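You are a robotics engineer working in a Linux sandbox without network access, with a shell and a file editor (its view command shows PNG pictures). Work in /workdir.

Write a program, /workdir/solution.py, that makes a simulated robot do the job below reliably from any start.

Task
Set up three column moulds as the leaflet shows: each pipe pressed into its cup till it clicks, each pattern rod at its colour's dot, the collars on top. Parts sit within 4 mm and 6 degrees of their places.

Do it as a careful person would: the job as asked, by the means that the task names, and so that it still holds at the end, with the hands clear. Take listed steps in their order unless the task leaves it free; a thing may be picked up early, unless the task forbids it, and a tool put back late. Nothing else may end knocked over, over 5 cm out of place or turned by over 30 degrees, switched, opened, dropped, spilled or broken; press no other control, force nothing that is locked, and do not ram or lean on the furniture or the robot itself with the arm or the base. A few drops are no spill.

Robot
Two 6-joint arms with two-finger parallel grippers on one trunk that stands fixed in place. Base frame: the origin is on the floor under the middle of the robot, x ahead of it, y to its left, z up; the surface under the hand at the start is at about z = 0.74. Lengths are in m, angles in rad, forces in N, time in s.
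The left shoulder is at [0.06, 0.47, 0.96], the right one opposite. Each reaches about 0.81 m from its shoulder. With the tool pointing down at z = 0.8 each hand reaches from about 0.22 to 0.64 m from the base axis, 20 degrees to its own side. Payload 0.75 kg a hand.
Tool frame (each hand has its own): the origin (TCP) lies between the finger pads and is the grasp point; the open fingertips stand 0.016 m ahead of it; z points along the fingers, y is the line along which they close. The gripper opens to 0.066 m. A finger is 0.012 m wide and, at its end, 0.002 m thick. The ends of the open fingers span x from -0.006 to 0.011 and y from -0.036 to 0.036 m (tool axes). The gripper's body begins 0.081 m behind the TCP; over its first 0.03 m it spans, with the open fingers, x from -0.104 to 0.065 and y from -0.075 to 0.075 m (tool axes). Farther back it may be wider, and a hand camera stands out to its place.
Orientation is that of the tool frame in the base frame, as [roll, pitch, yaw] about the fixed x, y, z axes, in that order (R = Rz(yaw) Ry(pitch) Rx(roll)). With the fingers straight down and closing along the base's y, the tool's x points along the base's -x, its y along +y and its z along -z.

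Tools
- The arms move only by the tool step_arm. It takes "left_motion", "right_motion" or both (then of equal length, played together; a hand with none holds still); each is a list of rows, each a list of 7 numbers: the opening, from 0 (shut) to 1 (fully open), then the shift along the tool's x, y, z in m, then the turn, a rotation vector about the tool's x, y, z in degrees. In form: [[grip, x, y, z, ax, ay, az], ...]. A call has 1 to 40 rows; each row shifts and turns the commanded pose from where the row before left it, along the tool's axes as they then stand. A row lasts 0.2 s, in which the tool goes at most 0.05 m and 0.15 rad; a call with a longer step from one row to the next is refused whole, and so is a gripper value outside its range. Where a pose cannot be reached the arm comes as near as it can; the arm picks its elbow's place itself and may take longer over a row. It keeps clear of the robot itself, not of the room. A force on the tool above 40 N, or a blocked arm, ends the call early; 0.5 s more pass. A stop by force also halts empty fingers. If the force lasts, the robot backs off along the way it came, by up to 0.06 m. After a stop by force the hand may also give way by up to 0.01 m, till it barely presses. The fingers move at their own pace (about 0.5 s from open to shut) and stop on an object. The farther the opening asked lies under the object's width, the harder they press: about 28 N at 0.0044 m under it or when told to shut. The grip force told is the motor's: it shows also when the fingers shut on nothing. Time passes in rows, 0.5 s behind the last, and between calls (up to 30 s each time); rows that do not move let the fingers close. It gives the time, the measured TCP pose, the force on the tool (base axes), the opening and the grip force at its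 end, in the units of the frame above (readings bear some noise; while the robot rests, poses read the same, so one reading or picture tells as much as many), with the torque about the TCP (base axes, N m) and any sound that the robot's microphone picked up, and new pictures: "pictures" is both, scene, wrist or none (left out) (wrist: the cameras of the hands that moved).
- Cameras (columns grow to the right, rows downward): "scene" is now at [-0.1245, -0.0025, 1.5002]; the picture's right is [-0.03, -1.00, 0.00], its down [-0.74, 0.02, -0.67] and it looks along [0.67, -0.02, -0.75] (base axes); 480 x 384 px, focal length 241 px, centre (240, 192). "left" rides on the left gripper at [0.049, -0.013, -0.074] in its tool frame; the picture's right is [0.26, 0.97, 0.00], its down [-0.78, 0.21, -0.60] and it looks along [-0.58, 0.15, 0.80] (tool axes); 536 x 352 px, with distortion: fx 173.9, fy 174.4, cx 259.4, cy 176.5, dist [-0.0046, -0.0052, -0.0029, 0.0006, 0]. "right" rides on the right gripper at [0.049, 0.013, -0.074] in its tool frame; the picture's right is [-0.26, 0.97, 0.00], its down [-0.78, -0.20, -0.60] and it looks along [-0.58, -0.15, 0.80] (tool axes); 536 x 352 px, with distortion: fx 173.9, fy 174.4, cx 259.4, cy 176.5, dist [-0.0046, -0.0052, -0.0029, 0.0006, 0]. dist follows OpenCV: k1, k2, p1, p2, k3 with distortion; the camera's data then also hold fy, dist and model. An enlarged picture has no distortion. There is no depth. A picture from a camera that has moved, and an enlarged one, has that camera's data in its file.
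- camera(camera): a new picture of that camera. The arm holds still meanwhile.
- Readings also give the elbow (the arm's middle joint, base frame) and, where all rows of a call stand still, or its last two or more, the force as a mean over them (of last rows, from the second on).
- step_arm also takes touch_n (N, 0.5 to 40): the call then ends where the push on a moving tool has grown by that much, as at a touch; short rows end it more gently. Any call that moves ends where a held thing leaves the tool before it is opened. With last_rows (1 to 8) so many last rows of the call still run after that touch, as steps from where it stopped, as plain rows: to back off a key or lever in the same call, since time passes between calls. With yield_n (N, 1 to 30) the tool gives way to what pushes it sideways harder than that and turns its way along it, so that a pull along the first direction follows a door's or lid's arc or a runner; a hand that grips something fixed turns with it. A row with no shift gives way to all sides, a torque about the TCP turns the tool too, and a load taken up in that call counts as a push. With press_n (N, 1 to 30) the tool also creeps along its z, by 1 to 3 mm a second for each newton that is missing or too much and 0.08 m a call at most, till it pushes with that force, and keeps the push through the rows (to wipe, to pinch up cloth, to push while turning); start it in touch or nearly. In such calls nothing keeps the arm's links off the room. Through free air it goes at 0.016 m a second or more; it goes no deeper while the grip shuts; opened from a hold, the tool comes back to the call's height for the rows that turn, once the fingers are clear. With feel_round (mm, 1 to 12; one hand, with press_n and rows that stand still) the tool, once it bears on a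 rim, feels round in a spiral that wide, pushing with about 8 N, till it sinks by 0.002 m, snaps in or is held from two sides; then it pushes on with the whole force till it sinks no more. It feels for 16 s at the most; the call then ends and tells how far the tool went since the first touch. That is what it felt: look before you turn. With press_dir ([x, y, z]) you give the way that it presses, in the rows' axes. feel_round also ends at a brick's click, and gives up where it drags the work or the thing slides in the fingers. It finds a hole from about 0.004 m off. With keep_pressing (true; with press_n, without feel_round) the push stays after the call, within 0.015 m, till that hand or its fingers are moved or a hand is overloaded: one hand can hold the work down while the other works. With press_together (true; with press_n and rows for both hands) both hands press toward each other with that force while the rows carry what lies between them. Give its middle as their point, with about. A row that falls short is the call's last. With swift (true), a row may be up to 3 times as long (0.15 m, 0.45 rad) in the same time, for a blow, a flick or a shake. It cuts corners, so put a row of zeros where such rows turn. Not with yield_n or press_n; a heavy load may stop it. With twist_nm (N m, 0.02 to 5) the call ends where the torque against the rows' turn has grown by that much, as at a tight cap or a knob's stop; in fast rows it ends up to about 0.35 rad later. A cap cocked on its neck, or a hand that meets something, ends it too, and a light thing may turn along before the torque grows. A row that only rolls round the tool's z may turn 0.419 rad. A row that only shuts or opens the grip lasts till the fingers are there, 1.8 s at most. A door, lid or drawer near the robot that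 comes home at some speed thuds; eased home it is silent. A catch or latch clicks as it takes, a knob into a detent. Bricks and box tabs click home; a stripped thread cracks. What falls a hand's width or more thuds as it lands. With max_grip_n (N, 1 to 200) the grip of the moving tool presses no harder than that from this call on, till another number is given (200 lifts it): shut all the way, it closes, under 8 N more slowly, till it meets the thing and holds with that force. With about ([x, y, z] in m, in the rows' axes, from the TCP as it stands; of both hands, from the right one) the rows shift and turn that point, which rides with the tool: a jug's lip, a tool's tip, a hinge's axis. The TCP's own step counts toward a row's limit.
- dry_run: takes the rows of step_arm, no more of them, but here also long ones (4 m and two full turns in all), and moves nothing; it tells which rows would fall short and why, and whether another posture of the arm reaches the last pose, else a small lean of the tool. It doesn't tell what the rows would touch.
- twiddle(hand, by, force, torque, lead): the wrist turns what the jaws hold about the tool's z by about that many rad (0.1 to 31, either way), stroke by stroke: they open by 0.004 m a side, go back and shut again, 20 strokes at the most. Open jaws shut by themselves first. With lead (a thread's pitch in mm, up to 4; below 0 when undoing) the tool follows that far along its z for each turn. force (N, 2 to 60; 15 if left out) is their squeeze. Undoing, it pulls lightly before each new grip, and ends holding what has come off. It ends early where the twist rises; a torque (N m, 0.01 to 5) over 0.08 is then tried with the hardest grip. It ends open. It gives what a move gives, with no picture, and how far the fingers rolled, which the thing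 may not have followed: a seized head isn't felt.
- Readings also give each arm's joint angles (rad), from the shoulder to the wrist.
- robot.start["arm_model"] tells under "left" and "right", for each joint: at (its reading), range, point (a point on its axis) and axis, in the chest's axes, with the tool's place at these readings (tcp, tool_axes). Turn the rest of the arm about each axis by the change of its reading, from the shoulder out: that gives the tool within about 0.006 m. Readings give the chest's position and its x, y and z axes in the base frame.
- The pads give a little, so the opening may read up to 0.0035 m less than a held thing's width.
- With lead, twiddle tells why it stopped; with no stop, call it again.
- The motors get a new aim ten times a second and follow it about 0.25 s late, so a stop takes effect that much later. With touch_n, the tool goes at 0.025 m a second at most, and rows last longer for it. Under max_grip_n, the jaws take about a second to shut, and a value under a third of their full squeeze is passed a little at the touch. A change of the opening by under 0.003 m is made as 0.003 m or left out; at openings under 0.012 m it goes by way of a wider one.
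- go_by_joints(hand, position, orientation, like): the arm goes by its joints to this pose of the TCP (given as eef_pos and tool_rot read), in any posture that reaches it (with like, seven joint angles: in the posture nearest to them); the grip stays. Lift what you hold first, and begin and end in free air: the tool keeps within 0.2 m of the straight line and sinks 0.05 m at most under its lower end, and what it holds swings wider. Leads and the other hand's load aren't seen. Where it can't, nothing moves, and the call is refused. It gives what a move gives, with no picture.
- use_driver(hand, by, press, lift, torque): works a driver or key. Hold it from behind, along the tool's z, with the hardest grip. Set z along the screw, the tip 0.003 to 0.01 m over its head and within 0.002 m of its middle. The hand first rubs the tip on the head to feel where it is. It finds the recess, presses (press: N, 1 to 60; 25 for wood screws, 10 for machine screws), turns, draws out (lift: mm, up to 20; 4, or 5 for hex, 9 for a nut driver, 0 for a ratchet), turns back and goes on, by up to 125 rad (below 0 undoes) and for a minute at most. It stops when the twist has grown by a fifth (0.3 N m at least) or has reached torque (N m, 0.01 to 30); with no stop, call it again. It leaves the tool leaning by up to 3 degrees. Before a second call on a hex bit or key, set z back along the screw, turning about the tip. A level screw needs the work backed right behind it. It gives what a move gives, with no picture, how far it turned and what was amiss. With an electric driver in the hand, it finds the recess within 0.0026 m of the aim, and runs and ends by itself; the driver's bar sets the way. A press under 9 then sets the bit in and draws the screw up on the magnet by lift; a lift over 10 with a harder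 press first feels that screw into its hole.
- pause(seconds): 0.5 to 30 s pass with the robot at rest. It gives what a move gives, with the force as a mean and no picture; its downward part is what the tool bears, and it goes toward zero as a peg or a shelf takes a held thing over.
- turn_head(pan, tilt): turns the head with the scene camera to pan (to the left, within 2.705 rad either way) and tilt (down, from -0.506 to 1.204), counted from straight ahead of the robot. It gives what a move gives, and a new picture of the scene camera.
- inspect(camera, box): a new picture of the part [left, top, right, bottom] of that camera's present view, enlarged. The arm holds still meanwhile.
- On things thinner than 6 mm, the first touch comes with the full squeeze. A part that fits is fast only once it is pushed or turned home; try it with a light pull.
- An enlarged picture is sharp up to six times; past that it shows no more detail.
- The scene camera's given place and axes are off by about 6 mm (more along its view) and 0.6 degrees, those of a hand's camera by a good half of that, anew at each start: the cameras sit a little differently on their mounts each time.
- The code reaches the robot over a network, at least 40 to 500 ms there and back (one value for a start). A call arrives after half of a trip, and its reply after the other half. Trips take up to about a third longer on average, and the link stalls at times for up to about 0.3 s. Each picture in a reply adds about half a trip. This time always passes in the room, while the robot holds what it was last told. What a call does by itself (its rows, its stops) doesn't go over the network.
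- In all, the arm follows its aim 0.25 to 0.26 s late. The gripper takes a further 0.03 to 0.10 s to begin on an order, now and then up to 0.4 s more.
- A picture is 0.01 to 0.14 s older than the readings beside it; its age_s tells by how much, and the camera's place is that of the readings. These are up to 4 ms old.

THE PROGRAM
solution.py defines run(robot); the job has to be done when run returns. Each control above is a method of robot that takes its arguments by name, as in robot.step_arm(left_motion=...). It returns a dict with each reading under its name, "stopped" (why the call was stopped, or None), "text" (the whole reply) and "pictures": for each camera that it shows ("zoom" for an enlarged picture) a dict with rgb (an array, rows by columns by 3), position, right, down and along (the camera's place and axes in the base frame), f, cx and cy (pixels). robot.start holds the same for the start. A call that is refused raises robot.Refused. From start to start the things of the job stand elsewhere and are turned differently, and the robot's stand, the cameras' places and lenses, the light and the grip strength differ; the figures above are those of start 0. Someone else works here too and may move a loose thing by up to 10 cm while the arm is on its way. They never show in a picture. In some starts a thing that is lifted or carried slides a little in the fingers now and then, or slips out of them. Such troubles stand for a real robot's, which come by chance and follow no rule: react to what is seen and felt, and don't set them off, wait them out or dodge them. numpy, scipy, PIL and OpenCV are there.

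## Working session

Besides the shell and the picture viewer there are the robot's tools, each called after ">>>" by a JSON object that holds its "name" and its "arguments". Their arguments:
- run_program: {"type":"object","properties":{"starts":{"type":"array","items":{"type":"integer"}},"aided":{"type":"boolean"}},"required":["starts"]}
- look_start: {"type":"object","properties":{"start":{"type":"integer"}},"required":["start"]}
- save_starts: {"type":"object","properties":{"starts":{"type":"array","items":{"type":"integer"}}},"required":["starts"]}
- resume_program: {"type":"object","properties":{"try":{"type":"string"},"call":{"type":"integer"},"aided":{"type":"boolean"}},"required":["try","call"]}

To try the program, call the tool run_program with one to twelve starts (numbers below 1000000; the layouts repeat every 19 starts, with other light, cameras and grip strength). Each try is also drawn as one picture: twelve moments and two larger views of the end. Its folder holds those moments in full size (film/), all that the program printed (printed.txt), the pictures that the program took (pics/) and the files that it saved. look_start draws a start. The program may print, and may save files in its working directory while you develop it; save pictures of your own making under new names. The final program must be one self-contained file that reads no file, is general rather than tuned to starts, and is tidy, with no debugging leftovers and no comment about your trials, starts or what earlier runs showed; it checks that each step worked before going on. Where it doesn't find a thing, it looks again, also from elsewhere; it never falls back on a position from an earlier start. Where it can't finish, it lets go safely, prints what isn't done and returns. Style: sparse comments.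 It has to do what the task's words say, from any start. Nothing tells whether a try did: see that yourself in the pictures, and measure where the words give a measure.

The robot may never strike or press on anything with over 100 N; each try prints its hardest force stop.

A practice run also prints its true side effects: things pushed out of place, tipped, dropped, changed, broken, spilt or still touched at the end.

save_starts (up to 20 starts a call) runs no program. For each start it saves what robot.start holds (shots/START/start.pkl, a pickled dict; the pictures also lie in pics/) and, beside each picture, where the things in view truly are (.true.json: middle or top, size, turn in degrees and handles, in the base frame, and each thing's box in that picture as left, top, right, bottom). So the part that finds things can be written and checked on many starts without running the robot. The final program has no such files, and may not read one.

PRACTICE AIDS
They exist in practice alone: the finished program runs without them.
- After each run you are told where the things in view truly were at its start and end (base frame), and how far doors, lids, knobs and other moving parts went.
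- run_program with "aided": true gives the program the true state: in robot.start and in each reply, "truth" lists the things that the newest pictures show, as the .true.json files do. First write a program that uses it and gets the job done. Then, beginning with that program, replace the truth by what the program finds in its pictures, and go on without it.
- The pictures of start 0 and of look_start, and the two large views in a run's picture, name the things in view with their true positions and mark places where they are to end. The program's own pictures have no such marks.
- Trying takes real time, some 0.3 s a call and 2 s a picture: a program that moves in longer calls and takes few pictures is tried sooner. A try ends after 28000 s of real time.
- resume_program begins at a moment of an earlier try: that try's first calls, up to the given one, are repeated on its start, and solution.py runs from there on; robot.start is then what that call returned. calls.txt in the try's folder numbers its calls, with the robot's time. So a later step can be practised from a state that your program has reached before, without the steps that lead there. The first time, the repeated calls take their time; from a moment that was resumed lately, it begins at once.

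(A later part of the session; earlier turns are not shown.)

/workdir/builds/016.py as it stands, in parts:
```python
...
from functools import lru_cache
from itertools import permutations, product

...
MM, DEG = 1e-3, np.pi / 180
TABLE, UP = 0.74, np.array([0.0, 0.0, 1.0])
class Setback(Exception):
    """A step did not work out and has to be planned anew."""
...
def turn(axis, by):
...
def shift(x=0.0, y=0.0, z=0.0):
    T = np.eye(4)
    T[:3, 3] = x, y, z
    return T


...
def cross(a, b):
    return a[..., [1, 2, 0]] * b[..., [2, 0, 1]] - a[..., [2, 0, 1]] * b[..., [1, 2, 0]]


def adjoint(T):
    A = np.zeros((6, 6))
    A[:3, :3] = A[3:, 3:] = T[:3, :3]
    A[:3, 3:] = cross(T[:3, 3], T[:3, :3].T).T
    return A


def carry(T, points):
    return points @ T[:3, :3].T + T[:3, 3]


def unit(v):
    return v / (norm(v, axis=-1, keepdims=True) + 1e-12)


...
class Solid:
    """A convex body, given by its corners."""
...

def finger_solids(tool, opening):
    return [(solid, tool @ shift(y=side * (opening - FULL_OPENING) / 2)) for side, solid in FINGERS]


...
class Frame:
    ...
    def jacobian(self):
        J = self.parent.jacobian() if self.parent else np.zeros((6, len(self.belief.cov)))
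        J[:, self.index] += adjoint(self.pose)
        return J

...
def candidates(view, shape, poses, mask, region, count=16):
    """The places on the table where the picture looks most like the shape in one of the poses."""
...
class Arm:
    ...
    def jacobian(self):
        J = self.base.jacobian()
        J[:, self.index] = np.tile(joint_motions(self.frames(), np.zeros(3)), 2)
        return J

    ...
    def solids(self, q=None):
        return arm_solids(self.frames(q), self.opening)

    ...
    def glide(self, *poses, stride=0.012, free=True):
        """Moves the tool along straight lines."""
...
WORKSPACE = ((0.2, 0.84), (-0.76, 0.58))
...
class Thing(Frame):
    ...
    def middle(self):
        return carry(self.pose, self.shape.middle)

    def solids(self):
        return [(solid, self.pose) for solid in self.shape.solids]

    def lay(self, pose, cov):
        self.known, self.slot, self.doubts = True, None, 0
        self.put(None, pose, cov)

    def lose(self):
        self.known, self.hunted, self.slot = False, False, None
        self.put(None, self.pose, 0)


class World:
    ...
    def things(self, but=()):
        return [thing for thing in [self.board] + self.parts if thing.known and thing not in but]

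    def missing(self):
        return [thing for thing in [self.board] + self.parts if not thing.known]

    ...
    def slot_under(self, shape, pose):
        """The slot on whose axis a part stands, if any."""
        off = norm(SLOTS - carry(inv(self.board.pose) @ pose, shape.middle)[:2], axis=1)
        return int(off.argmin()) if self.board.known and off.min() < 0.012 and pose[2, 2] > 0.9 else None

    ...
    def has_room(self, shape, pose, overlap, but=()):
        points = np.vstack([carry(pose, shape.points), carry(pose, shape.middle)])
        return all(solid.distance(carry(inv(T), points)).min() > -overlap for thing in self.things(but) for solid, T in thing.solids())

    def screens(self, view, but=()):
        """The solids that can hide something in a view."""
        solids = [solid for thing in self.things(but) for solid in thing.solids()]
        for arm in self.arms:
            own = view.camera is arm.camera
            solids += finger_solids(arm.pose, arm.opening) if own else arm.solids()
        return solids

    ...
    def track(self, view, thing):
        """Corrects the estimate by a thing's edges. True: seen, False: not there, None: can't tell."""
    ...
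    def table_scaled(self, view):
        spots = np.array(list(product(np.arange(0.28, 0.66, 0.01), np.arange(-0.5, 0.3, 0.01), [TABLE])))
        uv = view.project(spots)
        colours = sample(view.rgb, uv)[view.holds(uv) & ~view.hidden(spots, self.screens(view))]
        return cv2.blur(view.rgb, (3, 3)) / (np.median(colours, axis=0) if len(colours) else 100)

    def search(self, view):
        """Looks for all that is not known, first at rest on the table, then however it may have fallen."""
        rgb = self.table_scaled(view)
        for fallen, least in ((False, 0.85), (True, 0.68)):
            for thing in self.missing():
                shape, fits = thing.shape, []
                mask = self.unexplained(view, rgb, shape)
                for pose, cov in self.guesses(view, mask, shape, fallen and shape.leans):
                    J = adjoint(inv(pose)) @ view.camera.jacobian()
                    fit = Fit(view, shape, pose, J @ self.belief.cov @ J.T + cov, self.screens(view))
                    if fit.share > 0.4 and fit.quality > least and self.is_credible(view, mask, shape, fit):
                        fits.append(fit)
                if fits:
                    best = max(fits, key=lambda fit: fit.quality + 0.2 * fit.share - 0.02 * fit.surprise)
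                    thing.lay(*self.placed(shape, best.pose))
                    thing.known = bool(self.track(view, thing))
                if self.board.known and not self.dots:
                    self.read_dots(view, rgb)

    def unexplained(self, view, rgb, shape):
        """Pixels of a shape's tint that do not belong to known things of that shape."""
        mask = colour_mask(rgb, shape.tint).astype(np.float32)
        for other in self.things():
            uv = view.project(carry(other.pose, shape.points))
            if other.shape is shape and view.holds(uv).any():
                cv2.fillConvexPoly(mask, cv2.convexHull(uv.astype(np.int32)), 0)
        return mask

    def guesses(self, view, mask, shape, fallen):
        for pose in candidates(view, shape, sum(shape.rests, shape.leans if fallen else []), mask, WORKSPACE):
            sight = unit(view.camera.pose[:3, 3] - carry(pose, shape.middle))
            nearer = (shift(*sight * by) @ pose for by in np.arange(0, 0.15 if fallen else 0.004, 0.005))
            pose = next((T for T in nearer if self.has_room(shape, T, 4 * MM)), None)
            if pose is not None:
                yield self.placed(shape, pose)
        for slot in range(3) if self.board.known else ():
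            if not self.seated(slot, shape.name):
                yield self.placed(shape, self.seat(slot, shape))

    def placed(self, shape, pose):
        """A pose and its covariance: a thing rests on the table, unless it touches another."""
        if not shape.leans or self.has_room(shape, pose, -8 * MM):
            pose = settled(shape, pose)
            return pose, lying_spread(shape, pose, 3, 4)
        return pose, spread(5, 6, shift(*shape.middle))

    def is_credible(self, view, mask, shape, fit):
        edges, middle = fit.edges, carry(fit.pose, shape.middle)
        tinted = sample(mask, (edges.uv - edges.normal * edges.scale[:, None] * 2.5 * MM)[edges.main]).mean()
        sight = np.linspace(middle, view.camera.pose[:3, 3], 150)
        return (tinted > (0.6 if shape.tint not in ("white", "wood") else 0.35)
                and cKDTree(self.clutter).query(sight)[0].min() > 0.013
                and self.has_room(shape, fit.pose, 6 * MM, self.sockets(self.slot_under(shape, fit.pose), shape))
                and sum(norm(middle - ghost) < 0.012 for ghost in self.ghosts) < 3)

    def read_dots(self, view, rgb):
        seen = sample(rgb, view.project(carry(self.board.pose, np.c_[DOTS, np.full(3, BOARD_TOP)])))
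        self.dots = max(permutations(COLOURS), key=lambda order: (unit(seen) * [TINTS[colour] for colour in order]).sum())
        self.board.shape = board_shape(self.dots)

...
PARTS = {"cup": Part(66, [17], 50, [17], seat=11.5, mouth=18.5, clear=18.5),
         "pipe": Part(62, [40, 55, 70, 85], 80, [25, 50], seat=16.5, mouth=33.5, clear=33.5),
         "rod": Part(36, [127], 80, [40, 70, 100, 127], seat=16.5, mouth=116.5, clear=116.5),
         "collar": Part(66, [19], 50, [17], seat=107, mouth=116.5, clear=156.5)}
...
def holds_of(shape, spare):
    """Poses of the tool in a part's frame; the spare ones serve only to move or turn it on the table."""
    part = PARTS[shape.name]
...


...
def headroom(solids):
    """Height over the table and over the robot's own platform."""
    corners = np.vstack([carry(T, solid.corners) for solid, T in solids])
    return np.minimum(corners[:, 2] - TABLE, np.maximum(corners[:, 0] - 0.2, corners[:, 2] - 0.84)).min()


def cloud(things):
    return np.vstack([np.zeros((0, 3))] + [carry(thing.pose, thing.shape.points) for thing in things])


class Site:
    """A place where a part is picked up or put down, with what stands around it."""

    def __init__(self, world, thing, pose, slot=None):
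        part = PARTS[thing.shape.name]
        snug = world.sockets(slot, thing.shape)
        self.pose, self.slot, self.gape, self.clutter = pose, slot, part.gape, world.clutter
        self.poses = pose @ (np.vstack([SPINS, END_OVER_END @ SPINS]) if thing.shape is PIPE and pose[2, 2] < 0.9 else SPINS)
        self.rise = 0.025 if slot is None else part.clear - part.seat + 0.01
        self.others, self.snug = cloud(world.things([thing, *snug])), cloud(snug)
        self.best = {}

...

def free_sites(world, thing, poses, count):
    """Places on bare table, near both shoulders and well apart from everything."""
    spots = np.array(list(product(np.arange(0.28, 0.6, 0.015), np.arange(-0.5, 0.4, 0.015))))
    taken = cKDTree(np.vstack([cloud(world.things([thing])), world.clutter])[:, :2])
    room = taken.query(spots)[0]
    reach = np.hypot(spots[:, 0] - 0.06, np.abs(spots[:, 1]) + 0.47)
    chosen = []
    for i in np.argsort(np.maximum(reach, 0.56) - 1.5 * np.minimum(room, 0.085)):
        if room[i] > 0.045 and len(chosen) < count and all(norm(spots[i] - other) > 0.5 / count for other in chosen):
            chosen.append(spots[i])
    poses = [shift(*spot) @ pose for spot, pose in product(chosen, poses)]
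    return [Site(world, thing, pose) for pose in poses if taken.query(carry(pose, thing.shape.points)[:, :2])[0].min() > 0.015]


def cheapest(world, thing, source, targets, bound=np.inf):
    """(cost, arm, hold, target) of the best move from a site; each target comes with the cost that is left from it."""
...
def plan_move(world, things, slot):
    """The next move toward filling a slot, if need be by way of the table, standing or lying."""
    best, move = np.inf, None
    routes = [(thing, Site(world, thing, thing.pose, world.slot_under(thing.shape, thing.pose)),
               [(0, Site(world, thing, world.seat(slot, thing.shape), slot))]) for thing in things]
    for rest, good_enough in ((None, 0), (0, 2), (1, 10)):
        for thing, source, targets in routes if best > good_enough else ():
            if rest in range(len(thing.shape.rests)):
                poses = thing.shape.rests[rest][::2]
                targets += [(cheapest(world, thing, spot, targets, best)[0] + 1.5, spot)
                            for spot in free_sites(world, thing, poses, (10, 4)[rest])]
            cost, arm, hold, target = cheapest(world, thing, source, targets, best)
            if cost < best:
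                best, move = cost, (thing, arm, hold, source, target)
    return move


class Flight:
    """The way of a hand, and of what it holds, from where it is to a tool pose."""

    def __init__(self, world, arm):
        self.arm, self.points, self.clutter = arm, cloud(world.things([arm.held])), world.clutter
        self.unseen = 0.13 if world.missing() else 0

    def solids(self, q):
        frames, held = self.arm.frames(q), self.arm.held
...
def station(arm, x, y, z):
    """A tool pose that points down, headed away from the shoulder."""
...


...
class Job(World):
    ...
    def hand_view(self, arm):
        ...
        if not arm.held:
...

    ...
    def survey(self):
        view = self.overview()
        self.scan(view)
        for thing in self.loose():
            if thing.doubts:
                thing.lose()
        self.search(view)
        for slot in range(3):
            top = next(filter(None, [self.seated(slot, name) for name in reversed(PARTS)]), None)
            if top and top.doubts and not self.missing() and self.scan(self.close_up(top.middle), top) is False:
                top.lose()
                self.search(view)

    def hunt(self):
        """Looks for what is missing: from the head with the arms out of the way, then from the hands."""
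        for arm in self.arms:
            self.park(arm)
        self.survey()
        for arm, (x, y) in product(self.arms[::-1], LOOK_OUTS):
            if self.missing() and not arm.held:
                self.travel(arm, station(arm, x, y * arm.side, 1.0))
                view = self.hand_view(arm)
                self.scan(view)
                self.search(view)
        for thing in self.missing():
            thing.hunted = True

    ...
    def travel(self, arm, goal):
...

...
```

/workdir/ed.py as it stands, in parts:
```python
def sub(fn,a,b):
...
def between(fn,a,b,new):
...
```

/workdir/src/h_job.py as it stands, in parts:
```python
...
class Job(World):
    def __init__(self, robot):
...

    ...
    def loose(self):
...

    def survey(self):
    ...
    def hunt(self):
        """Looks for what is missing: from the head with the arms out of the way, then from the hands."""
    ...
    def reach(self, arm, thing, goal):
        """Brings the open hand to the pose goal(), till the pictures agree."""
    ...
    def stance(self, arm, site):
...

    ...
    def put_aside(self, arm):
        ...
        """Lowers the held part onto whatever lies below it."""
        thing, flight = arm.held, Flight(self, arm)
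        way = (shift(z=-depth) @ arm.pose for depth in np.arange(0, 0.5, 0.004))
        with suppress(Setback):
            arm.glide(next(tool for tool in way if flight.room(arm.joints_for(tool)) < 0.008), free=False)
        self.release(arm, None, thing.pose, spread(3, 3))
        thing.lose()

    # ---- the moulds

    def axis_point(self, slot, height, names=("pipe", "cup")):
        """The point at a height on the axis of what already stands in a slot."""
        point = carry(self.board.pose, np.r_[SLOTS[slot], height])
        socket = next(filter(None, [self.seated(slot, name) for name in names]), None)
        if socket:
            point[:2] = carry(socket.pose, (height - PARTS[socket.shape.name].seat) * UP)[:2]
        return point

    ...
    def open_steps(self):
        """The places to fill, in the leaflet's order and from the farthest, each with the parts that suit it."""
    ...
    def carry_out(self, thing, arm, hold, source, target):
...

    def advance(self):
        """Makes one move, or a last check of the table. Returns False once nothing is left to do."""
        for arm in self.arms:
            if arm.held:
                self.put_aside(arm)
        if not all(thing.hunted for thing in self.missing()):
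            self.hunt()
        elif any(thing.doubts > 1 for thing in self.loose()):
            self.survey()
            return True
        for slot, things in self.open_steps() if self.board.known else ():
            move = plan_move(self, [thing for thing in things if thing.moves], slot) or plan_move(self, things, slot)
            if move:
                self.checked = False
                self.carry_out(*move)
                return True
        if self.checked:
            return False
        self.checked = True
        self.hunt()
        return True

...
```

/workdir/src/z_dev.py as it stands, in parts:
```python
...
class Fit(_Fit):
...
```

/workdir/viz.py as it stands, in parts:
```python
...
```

```bash
cd /workdir; cat ed.py t_re.py build.py x_drop.py; cat src/z_dev.py; cat rp.py; ls runs | tail -12
```

```text
def sub(fn,a,b):
    import glob
    fn=glob.glob(f'/workdir/src/{fn}_*.py')[0] if len(fn)==1 else fn
    s=open(fn).read(); assert s.count(a)==1,(fn,a,s.count(a)); open(fn,'w').write(s.replace(a,b))
def between(fn,a,b,new):
    import glob
    fn=glob.glob(f'/workdir/src/{fn}_*.py')[0] if len(fn)==1 else fn
    s=open(fn).read(); assert s.count(a)==1,(fn,a,s.count(a)); i=s.index(a); j=s.index(b,i+1) if b else len(s); open(fn,'w').write(s[:i]+new+s[j:])
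"""t_re.py RUN n [n..] : repeat a logged search offline"""
from tr import *
import types,time
exec(source('[a-g]')); exec(open('viz.py').read())
def rebuild(C,n):
    k=[k for m,k in C[n]['notes'] if m=='search'][0]; w=World(types.SimpleNamespace(start=C[0]['r'])); A=[w.board]+w.parts
    for i,(t,p,kn,s) in enumerate(zip(A,k['all'],k['allknown'],k['slots'])):
        if kn and i not in k['i']: t.lay(p,spread(0.7,0.5)); t.slot=s
    w.dots=k['dots']; w.board.shape=board_shape(w.dots); w.clutter=k['clutter']
    for a,q in zip(w.arms,k['q']): a.q=q
    if k['head']:
        m=n
        while C[m-1]['name']=='inspect' and C[m-1]['r']['pictures']['zoom']['f']<1000: m-=1
        w.head.local=k['cam']; w.eye.put(w.head,np.eye(4),spread(0.5,0.03)); v=View(stitch([C[j]['r']['pictures']['zoom'] for j in range(m,n+1)]),w.eye)
    else:
        name=C[n]['kw']['camera']; a=w.arms[name=='right']; a.opening=[c for c in C[:n] if c['name']=='step_arm'][-1]['r'][name+'_opening']
        a.base.put(None,k['cam']@inv(a.camera.pose)@a.base.pose,spread(1,0.1)); w.belief.cov[a.index]*=0.01; w.belief.cov[:,a.index]*=0.01; v=View(C[n]['r']['pictures'][name],a.camera)
    return w,v,k
if __name__=='__main__':
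  ims=[]
  for arg in sys.argv[1:]:
    run,ns=arg.split(':'); C=calls(run)
    for n in map(int,ns.split(',')):
        w,v,k=rebuild(C,n); M=w.missing(); log=[]
        cred=World.is_credible
        def ic(w,view,mask,shape,fit): r=cred(w,view,mask,shape,fit); log.append((fit.quality,'%s%s %d° q%.2f s%.2f !%.1f %s'%(shape.name[0],f(carry(inv(w.board.pose)@fit.pose,shape.middle)/MM,0),np.degrees(np.arccos(np.clip(fit.pose[2,2],-1,1))),fit.quality,fit.share,fit.surprise,'ok' if r else 'NO'))); return r
        World.is_credible=ic; t0=time.time(); w.search(v); World.is_credible=cred
        print(run,n,'t%.0f'%(time.time()-t0),[(label(t),t.known) for t in M],'|',' | '.join(s for q,s in sorted(log)[::-1][:5]))
        im=overlay(w,v,1.5 if k['head'] else 1.4,[t for t in M if t.known] or [w.board],f'{n}')
        if k['head']: c=(v.project(w.board.middle[None]-[0.04,0,0])[0]*1.5).astype(int); im=im[max(c[1]-260,0):c[1]+230,max(c[0]-375,0):c[0]+375]
        ims.append(im)
  tile(ims,2)
import sys,os,glob
from dev import source
s=source('[a-y]')
if 'final' not in sys.argv: s+='\n\n'+open('src/z_dev.py').read()
for a in sys.argv[1:]:
    if a.endswith('.py'): s+='\n\n'+open(a).read()
compile(s,'solution.py','exec'); open('solution.py','w').write(s)
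os.makedirs('builds',exist_ok=True); n=max(int(os.path.basename(r)[:3]) for r in glob.glob('runs/*'))+1; open(f'builds/{n:03d}.py','w').write(s); print('built for run',n,len(s.splitlines()),'lines')
_drop = dict(at=None, left=dict(cup=1, pipe=2, rod=2, collar=2), rng=None)
_get0 = _Log.__getattr__
def _get(s, name):
    f = _get0(s, name)
    if name != 'step_arm' or _drop['at'] is None: return f
    def g(**kw):
        key = next(iter(kw)); rows = kw[key]; k = int(len(rows) * _drop['at']); _drop['at'] = None
        kw[key] = (rows[:k] + [[1.0] + r[1:] for r in (rows[k:k + 2] + [[0] * 7] * 4)[:4]] + [[0] * 7] * 4)[-40:]
        r = dict(f(**kw)); r['stopped'] = 'test drop'; return r
    return g
_Log.__getattr__ = _get
_bring0 = Job.bring
def _bring(j, arm, tool):
    if _drop['rng'] is None: _drop['rng'] = np.random.default_rng(int(abs(j.robot.start['pictures']['scene']['position'][0]) * 1e7))
    rng, name = _drop['rng'], arm.held.shape.name
    if _drop['left'][name] and rng.uniform() < 0.5:
        _drop['left'][name] -= 1; j.park(j.arms[arm is j.arms[0]]); _drop['at'] = rng.uniform(0.4, 0.92)
    _bring0(j, arm, tool)
Job.bring = _bring
import pickle as _pickle, time as _time, traceback as _tb, sys as _sys
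_run = run
_LOG = [None]
class _Log:
    def __init__(s, robot):
        s._r = robot; s.Refused = robot.Refused; s.start = robot.start; s._f = open('log.pkl', 'wb'); s._n = 0; s._t = _time.time()
        s._put('start', {}, robot.start); _LOG[0] = s
    def _put(s, name, kw, r):
        if isinstance(r, dict):
            r = dict(r); r['pictures'] = {c: {k: (cv2.imencode('.png', v)[1] if k == 'rgb' else v) for k, v in p.items()} for c, p in (r.get('pictures') or {}).items()}
        _pickle.dump((name, kw, r, _time.time() - s._t), s._f); s._f.flush()
    def __getattr__(s, name):
        def f(**kw):
            s._n += 1
            try: r = getattr(s._r, name)(**kw)
            except s.Refused as e:
                s._put(name, kw, str(e)); raise
            s._put(name, kw, r); return r
        return f
def _note(kind, **kw):
    if _LOG[0]: _LOG[0]._put('#' + kind, kw, None)
def _stack():
    f = _sys._getframe(2); out = []
    while f: out.append(f.f_code.co_name); f = f.f_back
    return [n for n in out[::-1] if n not in ('run', 'work', '<module>', 'g', '<lambda>', '_track', '_follow')][-5:]
_Fit = Fit; _last = [None]
class Fit(_Fit):
    def __init__(s, *a, **k): _Fit.__init__(s, *a, **k); _last[0] = s
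_track0 = World.track
def _track(w, view, thing, *a, **k):
    r = _track0(w, view, thing, *a, **k); f = _last[0]
    if f.share > 0.05:
        A = [w.board] + w.parts; J = thing.jacobian_from(w.board)
        _note('track', i=A.index(thing), r=r, q=f.quality, share=f.share, surprise=f.surprise, pose=thing.pose, fit=f.pose, cam=view.camera.pose, board=w.board.pose,
              all=[t.pose for t in A], held=thing.local if thing.parent in w.arms else None, slot=thing.slot, uv=f.edges.uv.astype('f4'), found=f.found, sd=np.sqrt(np.abs(np.diag(J @ w.belief.cov @ J.T))), size=view.size, stack=_stack())
    return r
World.track = _track
_follow0 = Arm.follow
def _follow(a, path, *r, **k):
    q0, T0, trim = a.q, a.pose, a.trim.copy()
    try: return _follow0(a, path, *r, **k)
    finally: _note('follow', arm=a.name, q0=q0, want=np.array(path[-1]), q=a.q, aim=a.aim, sense=a.sense, trim=trim, T0=T0, T=a.pose, Twant=a.frames(np.array(path[-1]))[6], k=dict(k, r=r), err=a.errors, stack=_stack())
Arm.follow = _follow
_press0 = Arm.press
def _press(a, force):
    try: _press0(a, force)
    finally: _note('press', force=force, heard=a.held.clicked)
Arm.press = _press
def run(robot):
    try: _run(_Log(robot))
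    except Exception: print(_tb.format_exc()[-900:])
_search0 = World.search
def _search(w, view):
    M = w.missing(); t0 = _time.process_time(); _search0(w, view); A = [w.board] + w.parts
    if M: _note('search', i=[A.index(t) for t in M], known=[t.known for t in M], pose=[t.pose for t in M], middle=[t.middle for t in M], board=w.board.pose, head=view.camera is w.eye, t=_time.process_time() - t0,
                all=[t.pose for t in A], allknown=[t.known for t in A], slots=[t.slot for t in A], cam=view.camera.pose, clutter=w.clutter.astype('f4'), dots=w.dots, q=[a.q for a in w.arms])
World.search = _search
_carry0 = Job.carry_out
def _carry(j, thing, arm, hold, source, target):
    _note('move', i=([j.board] + j.parts).index(thing), arm=arm.name, hold=hold, src=source.pose, dst=target.pose, slot=target.slot, cost=(source.stance(arm, hold)[0], target.stance(arm, hold)[0]), board=j.board.pose)
    try: _carry0(j, thing, arm, hold, source, target)
    except Setback as e: _note('setback', why=str(e)); raise
Job.carry_out = _carry
"""rp.py RUN... : moves, setbacks and searches"""
from tr import *
KEY={'c':'end cup','p':'mould pipe','k':'pouring collar','r':'pattern rod'}
def truth(c):
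    r=c['r']; T=r.get('truth') if isinstance(r,dict) else None
    return (T['things'] if isinstance(T,dict) else T) or []
def tilt(T): return np.degrees(np.arccos(np.clip(T[2,2],-1,1)))
for run in [r for a in sys.argv[1:] if a[0]!='-' for r in sorted(glob.glob(f'runs/{a}*'))]:
    C=calls(run); out=[]; odd=False
    for n,c in enumerate(C):
        for m,k in c['notes']:
            if m=='move':
                if odd or '-a' in sys.argv: out.append('%d %s %s t%d h%d c%.0f>%s'%(n,NAMES[k['i']],k['arm'][0],np.degrees(np.arctan2(k['hold'][0,2],-k['hold'][2,2])),carry(k['hold'],np.array([.003,0,.009]))[2]/MM+.5,sum(k['cost']),'S%d'%k['slot'] if k['slot'] is not None else 'T%d'%tilt(k['dst'])))
                odd=odd and k['slot'] is None
            if m=='setback': out.append('\n  %d [%s]'%(n,k['why'].replace('stopped in ','').replace('the held thing left the tool','SLIP')[:70])); odd=True
            if m=='press' and k['force']>20: out.append('press%d'%k['force'])
            if m=='search' and len(k['i'])<12:
                for i,kn,T,mid in zip(k['i'],k['known'],k['pose'],k['middle']):
                    if not kn: out.append('%d %s no%s'%(n,NAMES[i],'' if k['head'] else '(h)')); continue
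                    S=[t for d in C[n-8:n+1] for t in truth(d) if i and KEY[NAMES[i][0]] in t['name']]; s='%d %s%s %s %d°'%(n,NAMES[i],'' if k['head'] else '(h)',f(carry(inv(k['board']),mid)/MM,0),tilt(T))
                    if S:
                        off=np.array([t for t in [x for d in C[n-8:n+1] for x in truth(d)] if 'centre' in t][0]['centre'])*0
                        t=min(S,key=lambda t:norm(t['centre']-mid)); s+=' (true %s° dz%.0f d%.0f)'%(t.get('tilt'),(mid[2]-t['centre'][2])/MM,norm(mid-t['centre'])/MM)
                    out.append(s)
    print('==',run[5:],len(C),'; '.join(out))
013_start14
013_start15
013_start16
013_start17
014_start18
014_start3
015_start18
015_start3
016_start0
016_start18
016_start3
016_start6
```

```bash
cd /workdir; cat dev.py t_fp.py t_plat.py | head -120
```

```text
import pickle, glob, cv2, numpy as np, os
np.set_printoptions(precision=2, suppress=True, linewidth=170)
def load(run):
    L = []
    if not os.path.isdir(run): run = sorted(glob.glob(f'runs/{run}*'))[0]
    with open(run + '/log.pkl', 'rb') as f:
        while True:
            try: name, kw, r, t = pickle.load(f)
            except EOFError: break
            if isinstance(r, dict):
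                for p in r['pictures'].values(): p['rgb'] = cv2.imdecode(p['rgb'], cv2.IMREAD_COLOR)
            L.append((name, kw, r, t))
    return L
def source(pattern='[a-y]'):
    return '\n\n'.join(open(f).read() for f in sorted(glob.glob(f'src/{pattern}_*.py')))
def tile(ims, cols, out='m.png'):
    h = max(i.shape[0] for i in ims); w = max(i.shape[1] for i in ims)
    W = np.zeros((h * ((len(ims) + cols - 1) // cols), w * cols, 3), 'u1')
    for k, i in enumerate(ims): W[k // cols * h:k // cols * h + i.shape[0], k % cols * w:k % cols * w + i.shape[1]] = i
    cv2.imwrite(out, W[..., ::-1])
"""false positives (a spare thing of each kind) and hand-view search"""
from t_plan import *
ims=[]
for s in map(int,sys.argv[1:]):
    w,v=cached(s); _,_,L=setup(s); w.scan=None
    extra=[Thing(w.belief,sh) for sh in (CUP,PIPE,COLLAR,RODS[s%3])]; w.parts+=extra
    def report(v,tag):
        t0=time.time(); w.search(v); print(tag,'t%.0f'%(time.time()-t0),[(label(t),(t.middle/MM).round().tolist(),"%.2f q%.2f s%.2f"%(t.pose[2,2],w.fit_to(v,t).quality,w.fit_to(v,t).share)) for t in extra if t.known],end=' ',flush=True)
        if any(t.known for t in extra): ims.append(overlay(w,v,0.7 if tag=='head' else 1.2,[t for t in extra if t.known]))
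        for t in extra: t.lose()
    print(s,end=' '); report(v,'head')
    for a in w.arms:
        a.take_readings(L[7][2]); hv=View(L[7][2]['pictures'][a.name],a.camera); w.check_mount(hv,a)
        for t in w.things(): w.track(hv,t)
        report(hv,a.name)
        vis=[t for t in w.parts[:12] if w.track(hv,t)]; t=vis[s%len(vis)]; pose=t.pose; keep=w.parts; w.parts=keep[:12]; t.lose(); t0=time.time(); w.search(hv); w.parts=keep
        print('refind',label(t),'%.0fmm'%(norm(carry(t.pose-pose,t.shape.middle))/MM) if t.known else 'NO','t%.0f'%(time.time()-t0),end=' | '); t.lay(pose,lying_spread(t.shape,pose,2,2))
    print()
if ims: tile(ims[:9],3,f'm{sys.argv[1]}.png')
from tr import *
import types
exec(source('[a-g]'))
ims=[]
for run,ns in (('016_start18',(165,273)),):
  C=calls(run)
  for n in ns:
    c=C[n]; p=list(c['r']['pictures'].values())[0]; k=[k for m,k in c['notes'] if m=='search'][0]; v=View(p,types.SimpleNamespace(pose=k['cam']))
    g=cv2.GaussianBlur(v.rgb.mean(2),(0,0),0.8); ys=np.linspace(-0.09,0.03,40)
    xs=np.arange(0.1,0.26,0.001); prof=[np.median(sample(g,v.project(np.c_[np.full(40,x),ys,np.full(40,TABLE)]),cv2.INTER_LINEAR)) for x in xs]
    d=np.diff(prof); print(n,'eye',k['cam'][:3,3]/MM,[(round(xs[i]/MM),round(d[i],1)) for i in range(1,len(d)-1) if abs(d[i])>0.8 and abs(d[i])>=max(abs(d[i-1]),abs(d[i+1]))])
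for run in ('016_start18','016_start3','016_start0','016_start6'):
    C=calls(run); k=[k for c in C for m,k in c['notes'] if m=='search' and k['head']][1]; p=C[1]['r']['pictures']['scene']; v=View(p,types.SimpleNamespace(pose=k['cam'])); g=v.rgb.mean(2); out=[]
    for y0 in (-0.25,0.2):
        ys=y0+np.linspace(-0.04,0.04,20); xs=np.arange(0.15,0.3,0.001); prof=[np.median(sample(g,v.project(np.c_[np.full(20,x),ys,np.full(20,TABLE)]),cv2.INTER_LINEAR)) for x in xs]; out.append(round(xs[np.argmax(np.diff(prof))]/MM))
    print(run,'eye',k['cam'][:3,3]/MM,out)
```

```bash
cd /workdir; cat tr.py | head -60; ls runs/016_start18; python3 - <<'E'
import cv2,glob
fs=sorted(glob.glob('runs/016_start18/*.png'))+sorted(glob.glob('runs/016_start18/film/*'))
print(fs)
E
```

```text
"""tr.py RUN [from to] : timeline;  tr.py RUN p N N N : overlays of the pictures of calls N"""
from dev import *
import sys
exec(source('a'))
NAMES=['B','rr','rb','ry','k0','k1','k2','c0','c1','c2','p0','p1','p2']
def calls(run):
    C=[]
    for name,kw,r,t in load(run):
        if name[0]=='#': C[-1]['notes'].append((name[1:],kw))
        else: C.append(dict(name=name,kw=kw,r=r,t=t,notes=[]))
    return C
def f(v,n=1): return '('+' '.join('%.*f'%(n,x) for x in v)+')'
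def describe(k,end):
    rel=inv(end['board'])@(end['all'][k['i']] if 'all' in end else k['pose']); p=rel[:3,3]/MM; p[0]-=8
    if abs(p[0])<40 and abs(p[1])<125: p[1]=(p[1]+44)%88-44
    return '%s%s q%.2f s%.2f !%.1f %s tilt%s'%(NAMES[k['i']],{True:'+',False:'X',None:'?'}[k['r']],k['q'],k['share'],k['surprise'],f(p),f(rel[:2,2]/DEG))+(' hold%s%s'%(f(k['held'][:3,3]/MM),f([np.degrees(np.arctan2(k['held'][0,2],-k['held'][2,2])),k['held'][1,2]/DEG])) if k['held'] is not None else '')
def picture(c,scale=1.5,text=''):
    p=list(c['r']['pictures'].values())[0]; im=cv2.resize(p['rgb'],None,fx=scale,fy=scale,interpolation=cv2.INTER_CUBIC)
    last={k['i']:k for n,k in c['notes'] if n=='track' and tuple(k['size'])==p['rgb'].shape[1::-1]}
    for k in last.values():
        for u,o in zip(k['uv'],k['found']): cv2.circle(im,tuple(((u+.5)*scale*16-8).astype(int)),13,((0,255,0) if k['r'] else (255,255,0)) if o else (255,0,255),-1,cv2.LINE_AA,4)
    cv2.putText(im,text,(4,16),0,0.6,(255,255,0),1,cv2.LINE_AA); return im
if __name__=='__main__':
  C=calls(sys.argv[1])
  if len(sys.argv)>2 and sys.argv[2] in 'pP':
    N=[int(a) for a in sys.argv[3:]]
    if sys.argv[2]=='P':
        for c in C: c['notes']=[]
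    tile([picture(C[n],1.5 if len(N)>2 else 2,str(n)) for n in N],2 if len(N)<7 else 3)
  else:
    a,b=(int(sys.argv[2]),int(sys.argv[3])) if len(sys.argv)>3 else (0,9999)
    for n,c in list(enumerate(C))[a:b+1]:
        r=c['r']; s=''
        if isinstance(r,str): print(n,c['name'],'REFUSED',r); continue
        if c['name']=='step_arm':
            h='left' if 'left_motion' in c['kw'] else 'right'; F=[k for m,k in c['notes'] if m=='follow']
            s='%s rows%d op%.1f F%s'%(h[0],len(c['kw'][h+'_motion']),r[h+'_opening']/MM,f(r[h+'_contact_force'],0))
            for k in F: s+=' %s move%s miss%s'%('>'.join(x for x in k['stack'][-2:] if x[0]!='_'),f((k['Twant']-k['T0'])[:3,3]/MM),f((k['T']-k['Twant'])[:3,3]/MM))
            s+=''.join(' press%d'%k['force'] for m,k in c['notes'] if m=='press')
            if r['stopped']: s+=' STOP '+r['stopped'][:60]
            for line in r['text'].split('\n'):
                if 'heard' in line: s+=' ['+line[:100]+']'
        elif c['name'] in('camera','inspect'):
            T=[k for m,k in c['notes'] if m=='track']; last={k['i']:k for k in T}
            if not T: continue
            key=[k for k in last.values() if k['held'] is not None]
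            if not key and 'pick' in T[0]['stack'] or 'release' in T[0]['stack'] or not key and 'fit' in T[0]['stack']: key=[k for k in T if k['i']][:1]
            s='   '+c['name'][0]+' '+' '.join(NAMES[i]+{True:'+',False:'X',None:'?'}[k['r']] for i,k in last.items() if k['r'] is False or i==0)+' | '+'; '.join(describe(k,T[-1]) for k in key)
        else: s=c['name']
        print(n,s)
calls.txt
film
film.png
log.pkl
pics
printed.txt
solution.py
['runs/016_start18/film.png', 'runs/016_start18/film/00_0s.png', 'runs/016_start18/film/01_51s.png', 'runs/016_start18/film/02_83s.png', 'runs/016_start18/film/03_138s.png', 'runs/016_start18/film/04_193s.png', 'runs/016_start18/film/05_245s.png', 'runs/016_start18/film/06_367s.png', 'runs/016_start18/film/07_489s.png', 'runs/016_start18/film/08_727s.png', 'runs/016_start18/film/09_1132s.png', 'runs/016_start18/film/10_1266s.png', 'runs/016_start18/film/11_1451s.png']
```

View /workdir/runs/016_start18/film.png

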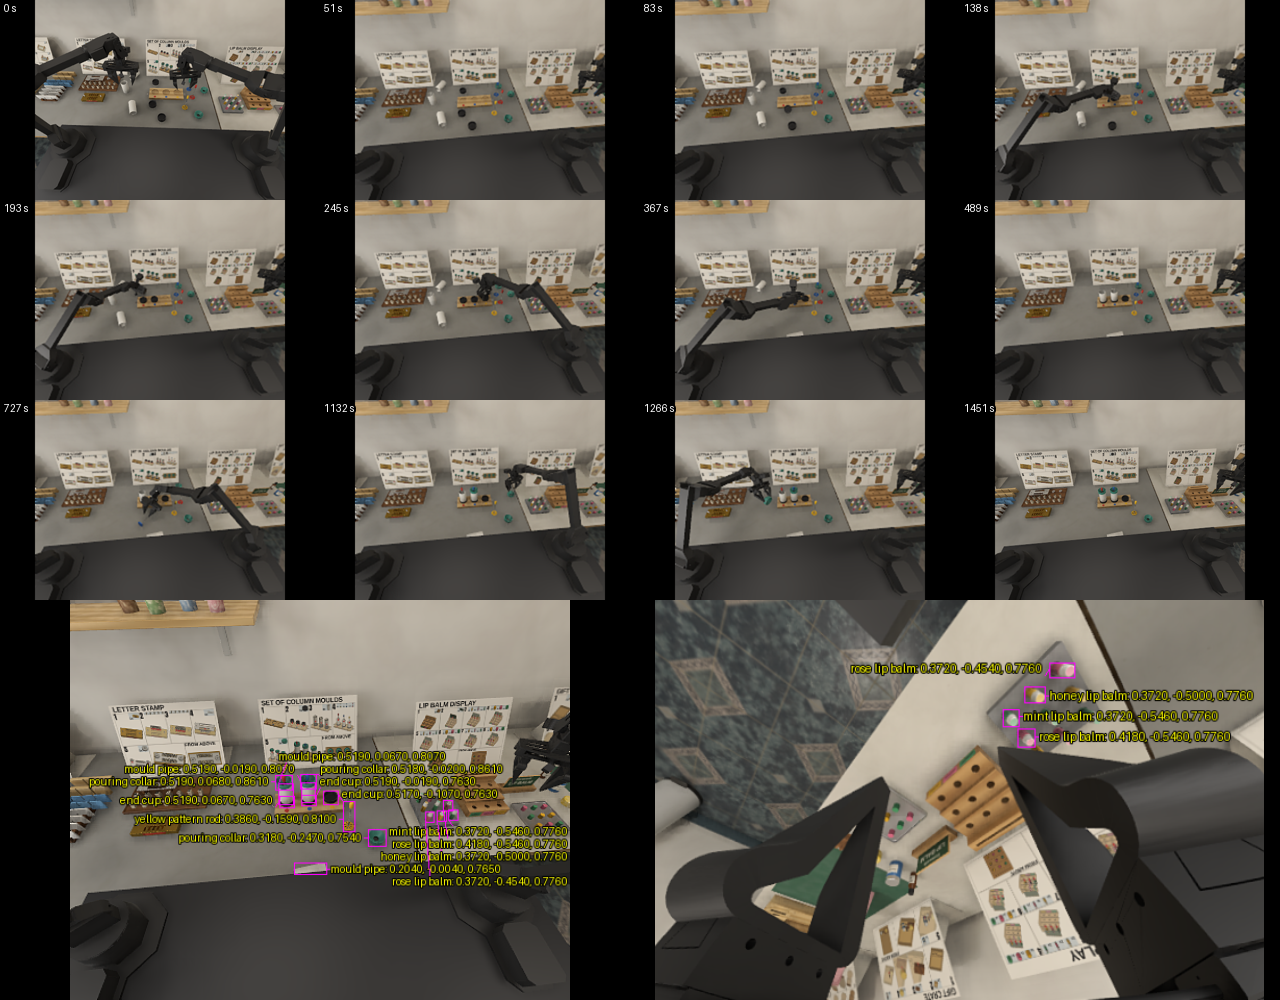

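```bash
cd /workdir; python3 rp.py 016_start18 016_start3 | cut -c1-420
```

```text
== 016_start18 567 
  35 [test drop]; 44 c2 no; 46 c2 no(h); 48 c2(h) (-81 61 12) 21° (true 23° dz-9 d10); 48 c2 l t29 h17 c0>S1; 
  154 [test drop]; 163 p1 no; 165 p1(h) (-304 16 24) 89° (true 90° dz0 d5); 165 p2 l t50 h40 c0>S1; 
  262 [test drop]; 271 rb no; 271 p1 no; 273 rb(h) (138 -48 14) 95° (true 90° dz-7 d128); 273 p1(h) (-306 16 24) 89° (true 90° dz0 d6); 273 rb r t135 h40 c2>T96; 
  276 [a rod is not where it was]; 283 rb no; 283 p1 no; 285 rb no(h); 285 p1(h) (-306 15 24) 89° (true 90° dz0 d6); 287 rb(h) (32 -131 22) 89° (true 90° dz0 d7); 287 rb r t90 h100 c6>T0; 
  303 [test drop]; 312 rb (-153 65 14) 96° (true 96° dz1 d6); 312 p1 no; 314 p1(h) (-305 16 24) 89° (true 90° dz0 d6); 314 rb r t-59 h70 c1>T0; 335 rb r t29 h127 c0>S1; 
  432 [test drop]; 441 k2 (90 -105 11) 1° (true 0° dz-3 d8); 441 p1 no; 443 p1(h) (-305 16 24) 89° (true 90° dz0 d6); 443 k2 r t20 h19 c1>S1; 
  480 [test drop]; 489 k0 (-106 -86 6) 178° (true 180° dz-7 d9); 489 p1 (217 -182 24) 89° (true 180° dz-42 d281); 489 p1 r t70 h85 c3>T0; 
  492 [a pipe is not where it was]; 499 p1 no; 501 p1(h) (-305 15 24) 90° (true 90° dz0 d6); 501 k0 l t150 h17 c2>T90; 525 k0 l t50 h19 c1>S0; 563 p1 no; 565 p1(h) (-305 15 24) 89° (true 90° dz0 d6)
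== 016_start3 514 
  33 [test drop]; 42 c0 (-43 77 24) 0° (true 0° dz-7 d9); 42 c0 r t9 h17 c2>S0; 
  189 [test drop]; 198 p2 (-56 199 49) 0° (true 0° dz0 d10); 198 p2 r t20 h85 c0>S2; 
  240 [test drop]; 249 rr (119 -109 24) 105° (true 105° dz0 d10); 249 rr r t-104 h40 c1>T96; 269 rr r t-59 h70 c1>T0; 
  280 [test drop]; 289 rr (-227 97 14) 95° (true 96° dz1 d9); 289 rr r t90 h70 c6>T0; 310 rr r t20 h127 c0>S0; 
  423 [test drop]; 432 k2 (176 103 13) 0° (true 0° dz-0 d10); 432 k1 r t20 h19 c0>S0; 
  443 [test drop]; 452 k1 (-176 -31 13) 0° (true 0° dz-0 d10); 452 k1 r t20 h19 c0>S0
```

```bash
cd /workdir; cp -r src src_v16; python3 - <<'E'
from ed import *
# platform
sub('b','''

def finger_solids(tool, opening):''','''PLATFORM_FRONT, PLATFORM_TOP = 0.18, 0.836
PLATFORM = Solid(list(product((0, PLATFORM_FRONT), (-0.56, 0.56), (TABLE, PLATFORM_TOP))))
PLATFORM_EDGE = np.linspace((PLATFORM_FRONT, -0.56, PLATFORM_TOP), (PLATFORM_FRONT, 0.56, PLATFORM_TOP), 120)


def finger_solids(tool, opening):''')
sub('g','np.maximum(corners[:, 0] - 0.2, corners[:, 2] - 0.84)).min()','np.maximum(corners[:, 0] - PLATFORM_FRONT, corners[:, 2] - PLATFORM_TOP)).min()')
sub('g','''    return np.vstack([np.zeros((0, 3))] + [carry(thing.pose, thing.shape.points) for thing in things])
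''','''    return np.vstack([np.zeros((0, 3))] + [carry(thing.pose, thing.shape.points) for thing in things])


def obstacles(world, but):
    return np.vstack([PLATFORM_EDGE, cloud(world.things(but))])
''')
sub('g','self.others, self.snug = cloud(world.things([thing, *snug])), cloud(snug)','self.others, self.snug = obstacles(world, [thing, *snug]), cloud(snug)')
sub('g','arm, cloud(world.things([arm.held])), world.clutter','arm, obstacles(world, [arm.held]), world.clutter')
sub('f','solids = [solid for thing in self.things(but) for solid in thing.solids()]','solids = [(PLATFORM, np.eye(4))] + [solid for thing in self.things(but) for solid in thing.solids()]')
# search
between('f','    def search(self, view):','    def unexplained','''    def search(self, view, share=0.4):
        """Looks for all that is not known, first at rest on the table, then however it may have fallen."""
        rgb = self.table_scaled(view)
        for fallen, quality in ((False, 0.85), (True, 0.68)):
            for thing in self.missing():
                shape, found = thing.shape, []
                mask = self.unexplained(view, rgb, shape)
                for pose, cov in self.guesses(view, mask, shape, fallen and shape.leans):
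                    J = adjoint(inv(pose)) @ view.camera.jacobian()
                    fit = Fit(view, shape, pose, J @ self.belief.cov @ J.T + cov, self.screens(view))
                    if fit.share > share and fit.quality > quality and self.is_credible(view, mask, shape, fit):
                        sockets = self.sockets(self.slot_under(shape, fit.pose), shape)
                        found += [(fit.quality + 0.2 * fit.share - 0.02 * fit.surprise, pose)
                                  for pose in self.with_room(view, shape, fit.pose, 0.02, sockets)]
                if found:
                    thing.lay(*self.placed(shape, max(found, key=lambda entry: entry[0])[1]))
                    thing.known = bool(self.track(view, thing))
                if self.board.known and not self.dots:
                    self.read_dots(view, rgb)

''')
between('f','    def guesses(self','        for slot in range(3) if self.board.known','''    def with_room(self, view, shape, pose, farthest, but=()):
        """Yields the pose, brought just so much nearer along the line of sight that it has room, if there is one."""
        sight = unit(view.camera.pose[:3, 3] - carry(pose, shape.middle))
        for by in np.arange(0, farthest, 0.004):
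            if self.has_room(shape, shift(*sight * by) @ pose, 5 * MM, but):
                yield shift(*sight * by) @ pose
                return

    def guesses(self, view, mask, shape, fallen):
        for spot in candidates(view, shape, sum(shape.rests, shape.leans if fallen else []), mask, WORKSPACE):
            for pose in self.with_room(view, shape, spot, 0.15 if fallen else 0.004):
                yield self.placed(shape, pose)
''')
sub('f','''                and self.has_room(shape, fit.pose, 6 * MM, self.sockets(self.slot_under(shape, fit.pose), shape))
''','')
sub('h','''                self.travel(arm, station(arm, x, y * arm.side, 1.0))
                view''','''                arm.grip = 1
                self.travel(arm, station(arm, x, y * arm.side, 1.0))
                view''')
sub('h','''            thing.lose()
            raise Setback(f"a {thing.shape.name} is not where it was")''','''            thing.lose()
            self.search(self.hand_view(arm), share=0.7)
            raise Setback(f"a {thing.shape.name} is not where it was")''')
E
OMP_NUM_THREADS=1 python3 t_re.py 016_start18:44,271,273,489 016_start6:469 2>&1 | cut -c1-330
```

```text
016_start18 44 t4 [('cup', True)] | c(-5 -86 21) 4° q0.86 s0.64 !2.4 NO | c(-5 -86 21) 4° q0.86 s0.64 !2.4 NO | c(-5 0 22) 3° q0.85 s0.64 !2.3 NO | c(-3 87 20) 4° q0.81 s0.62 !2.2 NO | c(-69 54 8) 21° q0.72 s1.00 !4.1 ok
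016_start18 271 t22 [('blue', True), ('pipe', False)] | r(36 -132 17) 90° q1.00 s0.84 !1.5 ok
016_start18 273 t5 [('blue', True), ('pipe', True)] | p(-306 16 25) 90° q0.99 s0.68 !1.3 ok | p(-306 16 25) 89° q0.99 s0.68 !1.3 ok | r(143 -48 10) 96° q0.96 s0.50 !1.5 ok
016_start18 489 t17 [('collar', True), ('pipe', True)] | c(-107 -86 8) 178° q0.96 s1.00 !0.9 ok | p(217 -182 24) 89° q0.68 s1.00 !1.8 ok
016_start6 469 t5 [('collar', True)] | c(80 18 28) 89° q0.80 s0.42 !2.1 ok
```

```bash
cd /workdir; python3 - <<'E'
from ed import *
sub('f','''        for fallen, quality in ((False, 0.85), (True, 0.68)):
            for thing in self.missing():
                shape, found = thing.shape, []
''','''        for fallen in (False, True):
            for thing in self.missing():
                shape, found = thing.shape, []
                quality = 0.85 if not fallen else 0.78 if shape.tint == "white" else 0.68
''')
sub('g','''    def __init__(self, world, thing, pose, slot=None):
        part = PARTS[thing.shape.name]
        snug = world.sockets(slot, thing.shape)
        self.pose, self.slot, self.gape, self.clutter = pose, slot, part.gape, world.clutter
''','''    def __init__(self, world, thing, pose, slot=None, shut=False):
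        part = PARTS[thing.shape.name]
        snug = world.sockets(slot, thing.shape)
        self.pose, self.slot, self.gape, self.clutter = pose, slot, 0 if shut else part.gape, world.clutter
''')
sub('g','''def free_sites(world''','''def site_of(world, thing):
    return Site(world, thing, thing.pose, world.slot_under(thing.shape, thing.pose))


def free_sites(world''')
sub('g','''    routes = [(thing, Site(world, thing, thing.pose, world.slot_under(thing.shape, thing.pose)),
               [(0, Site(world, thing, world.seat(slot, thing.shape), slot))]) for thing in things]
''','''    routes = [(thing, site_of(world, thing), [(0, Site(world, thing, world.seat(slot, thing.shape), slot))]) for thing in things]
''')
sub('g','''class Flight:''','''def plan_aside(world, thing):
    """The move that takes a part to bare table."""
    source = site_of(world, thing)
    for poses in thing.shape.rests:
        _, arm, hold, target = cheapest(world, thing, source, [(0, spot) for spot in free_sites(world, thing, poses[::3], 6)])
        if arm:
            return thing, arm, hold, source, target


def plan_roll(world, thing):
    """The arm, the tool pose and the way to roll a lying part toward where it can be grasped."""
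    across, best, roll = unit(cross(thing.pose[:3, 2], UP)), np.inf, None
    for way in (across, -across) if abs(thing.pose[2, 2]) < 0.06 else ():
        there = Site(world, thing, shift(*0.06 * way) @ thing.pose)
        crest = Site(world, thing, shift(*thing.middle + (thing.middle[2] - TABLE) * UP - 0.008 * way), shut=True)
        if world.has_room(thing.shape, there.pose, -5 * MM, [thing]):
            left = min(there.stance(arm, hold)[0] for arm, hold in product(world.arms, holds_of(thing.shape, True)))
            for arm, tilt in product(world.arms, (0, 20, 40)):
                cost, tool = crest.stance(arm, turn(1, np.pi - tilt * DEG) @ shift(-0.003, 0, -0.016))
                if left + cost < best:
                    best, roll = left + cost, (thing, arm, tool, way)
    return roll


class Flight:''')
sub('h','''    # ---- the moulds
''','''    def roll(self, thing, arm, tool, way):
        """Rolls a lying part a little way with the shut fingertips."""
        offset, arm.grip, thing.moves = tool[:3, 3] - thing.middle, 0, thing.moves + 1

        def at(out, up):
            return shift(*thing.middle + offset - tool[:3, 3] + out * way + up * UP) @ tool

        self.travel(arm, at(0, 0.035))
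        self.sight(arm, thing)
        self.reach(arm, thing, lambda: at(0, 0.008))
        try:
            arm.glide(at(0, -4 * MM), at(0.045, -4 * MM), stride=0.003, free=False)
        finally:
            arm.glide(shift(z=0.04) @ arm.pose)
            thing.lose()

    # ---- the moulds
''')
between('h','    def advance(self):','        if self.checked:','''    def attempt(self, slot, things):
        """Makes a move toward filling a slot, if one can be planned."""
        seat = self.axis_point(slot, 0, ())[:2]
        strays = [thing for thing in self.loose() if norm(cloud([thing])[:, :2] - seat, axis=1).min() < 0.034]
        for choice in [strays] if strays else ([thing for thing in things if thing.moves], things):
            move = plan_move(self, [thing for thing in choice if thing in things], slot)
            move = move or next(filter(None, (plan_aside(self, thing) for thing in strays)), None)
            if move:
                self.carry_out(*move)
                return True
        return False

    def make_room(self, slot, things):
        """Moves a neighbour away from a part that can't be taken, or rolls the part into the open."""
        near = cKDTree(np.vstack([cloud(things), self.axis_point(slot, 0.03, ())])[:, :2])
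        for thing in self.loose():
            if thing.moves < 8 and near.query(cloud([thing])[:, :2])[0].min() < 0.045:
                plan, action = (plan_roll, self.roll) if thing in things else (plan_aside, self.carry_out)
                move = plan(self, thing)
                if move:
                    action(*move)
                    return True
        return False

    def advance(self):
        """Makes one move, or a last check of the table. Returns False once nothing is left to do."""
        for arm in self.arms:
            if arm.held:
                self.put_aside(arm)
        if not all(thing.hunted for thing in self.missing()):
            self.hunt()
        elif any(thing.doubts > 1 for thing in self.loose()):
            self.survey()
            return True
        checked, self.checked = self.checked, False
        steps = [(slot, things) for slot, things in self.open_steps() if things] if self.board.known else []
        for _, group in groupby(steps, key=lambda step: step[1][0].shape.name):
            for method, step in product((self.attempt, self.make_room), list(group)):
                if method(*step):
                    return True
''')
sub('h','''        if self.checked:
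            return False''','''        if checked:
            return False''')
sub('a','from itertools import permutations, product','from itertools import groupby, permutations, product')
E
sed -n '/def advance/,/def recover/p' src/h_job.py
```

```text
    def advance(self):
        """Makes one move, or a last check of the table. Returns False once nothing is left to do."""
        for arm in self.arms:
            if arm.held:
                self.put_aside(arm)
        if not all(thing.hunted for thing in self.missing()):
            self.hunt()
        elif any(thing.doubts > 1 for thing in self.loose()):
            self.survey()
            return True
        checked, self.checked = self.checked, False
        steps = [(slot, things) for slot, things in self.open_steps() if things] if self.board.known else []
        for _, group in groupby(steps, key=lambda step: step[1][0].shape.name):
            for method, step in product((self.attempt, self.make_room), list(group)):
                if method(*step):
                    return True
        if checked:
            return False
        self.checked = True
        self.hunt()
        return True

    def recover(self):
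```

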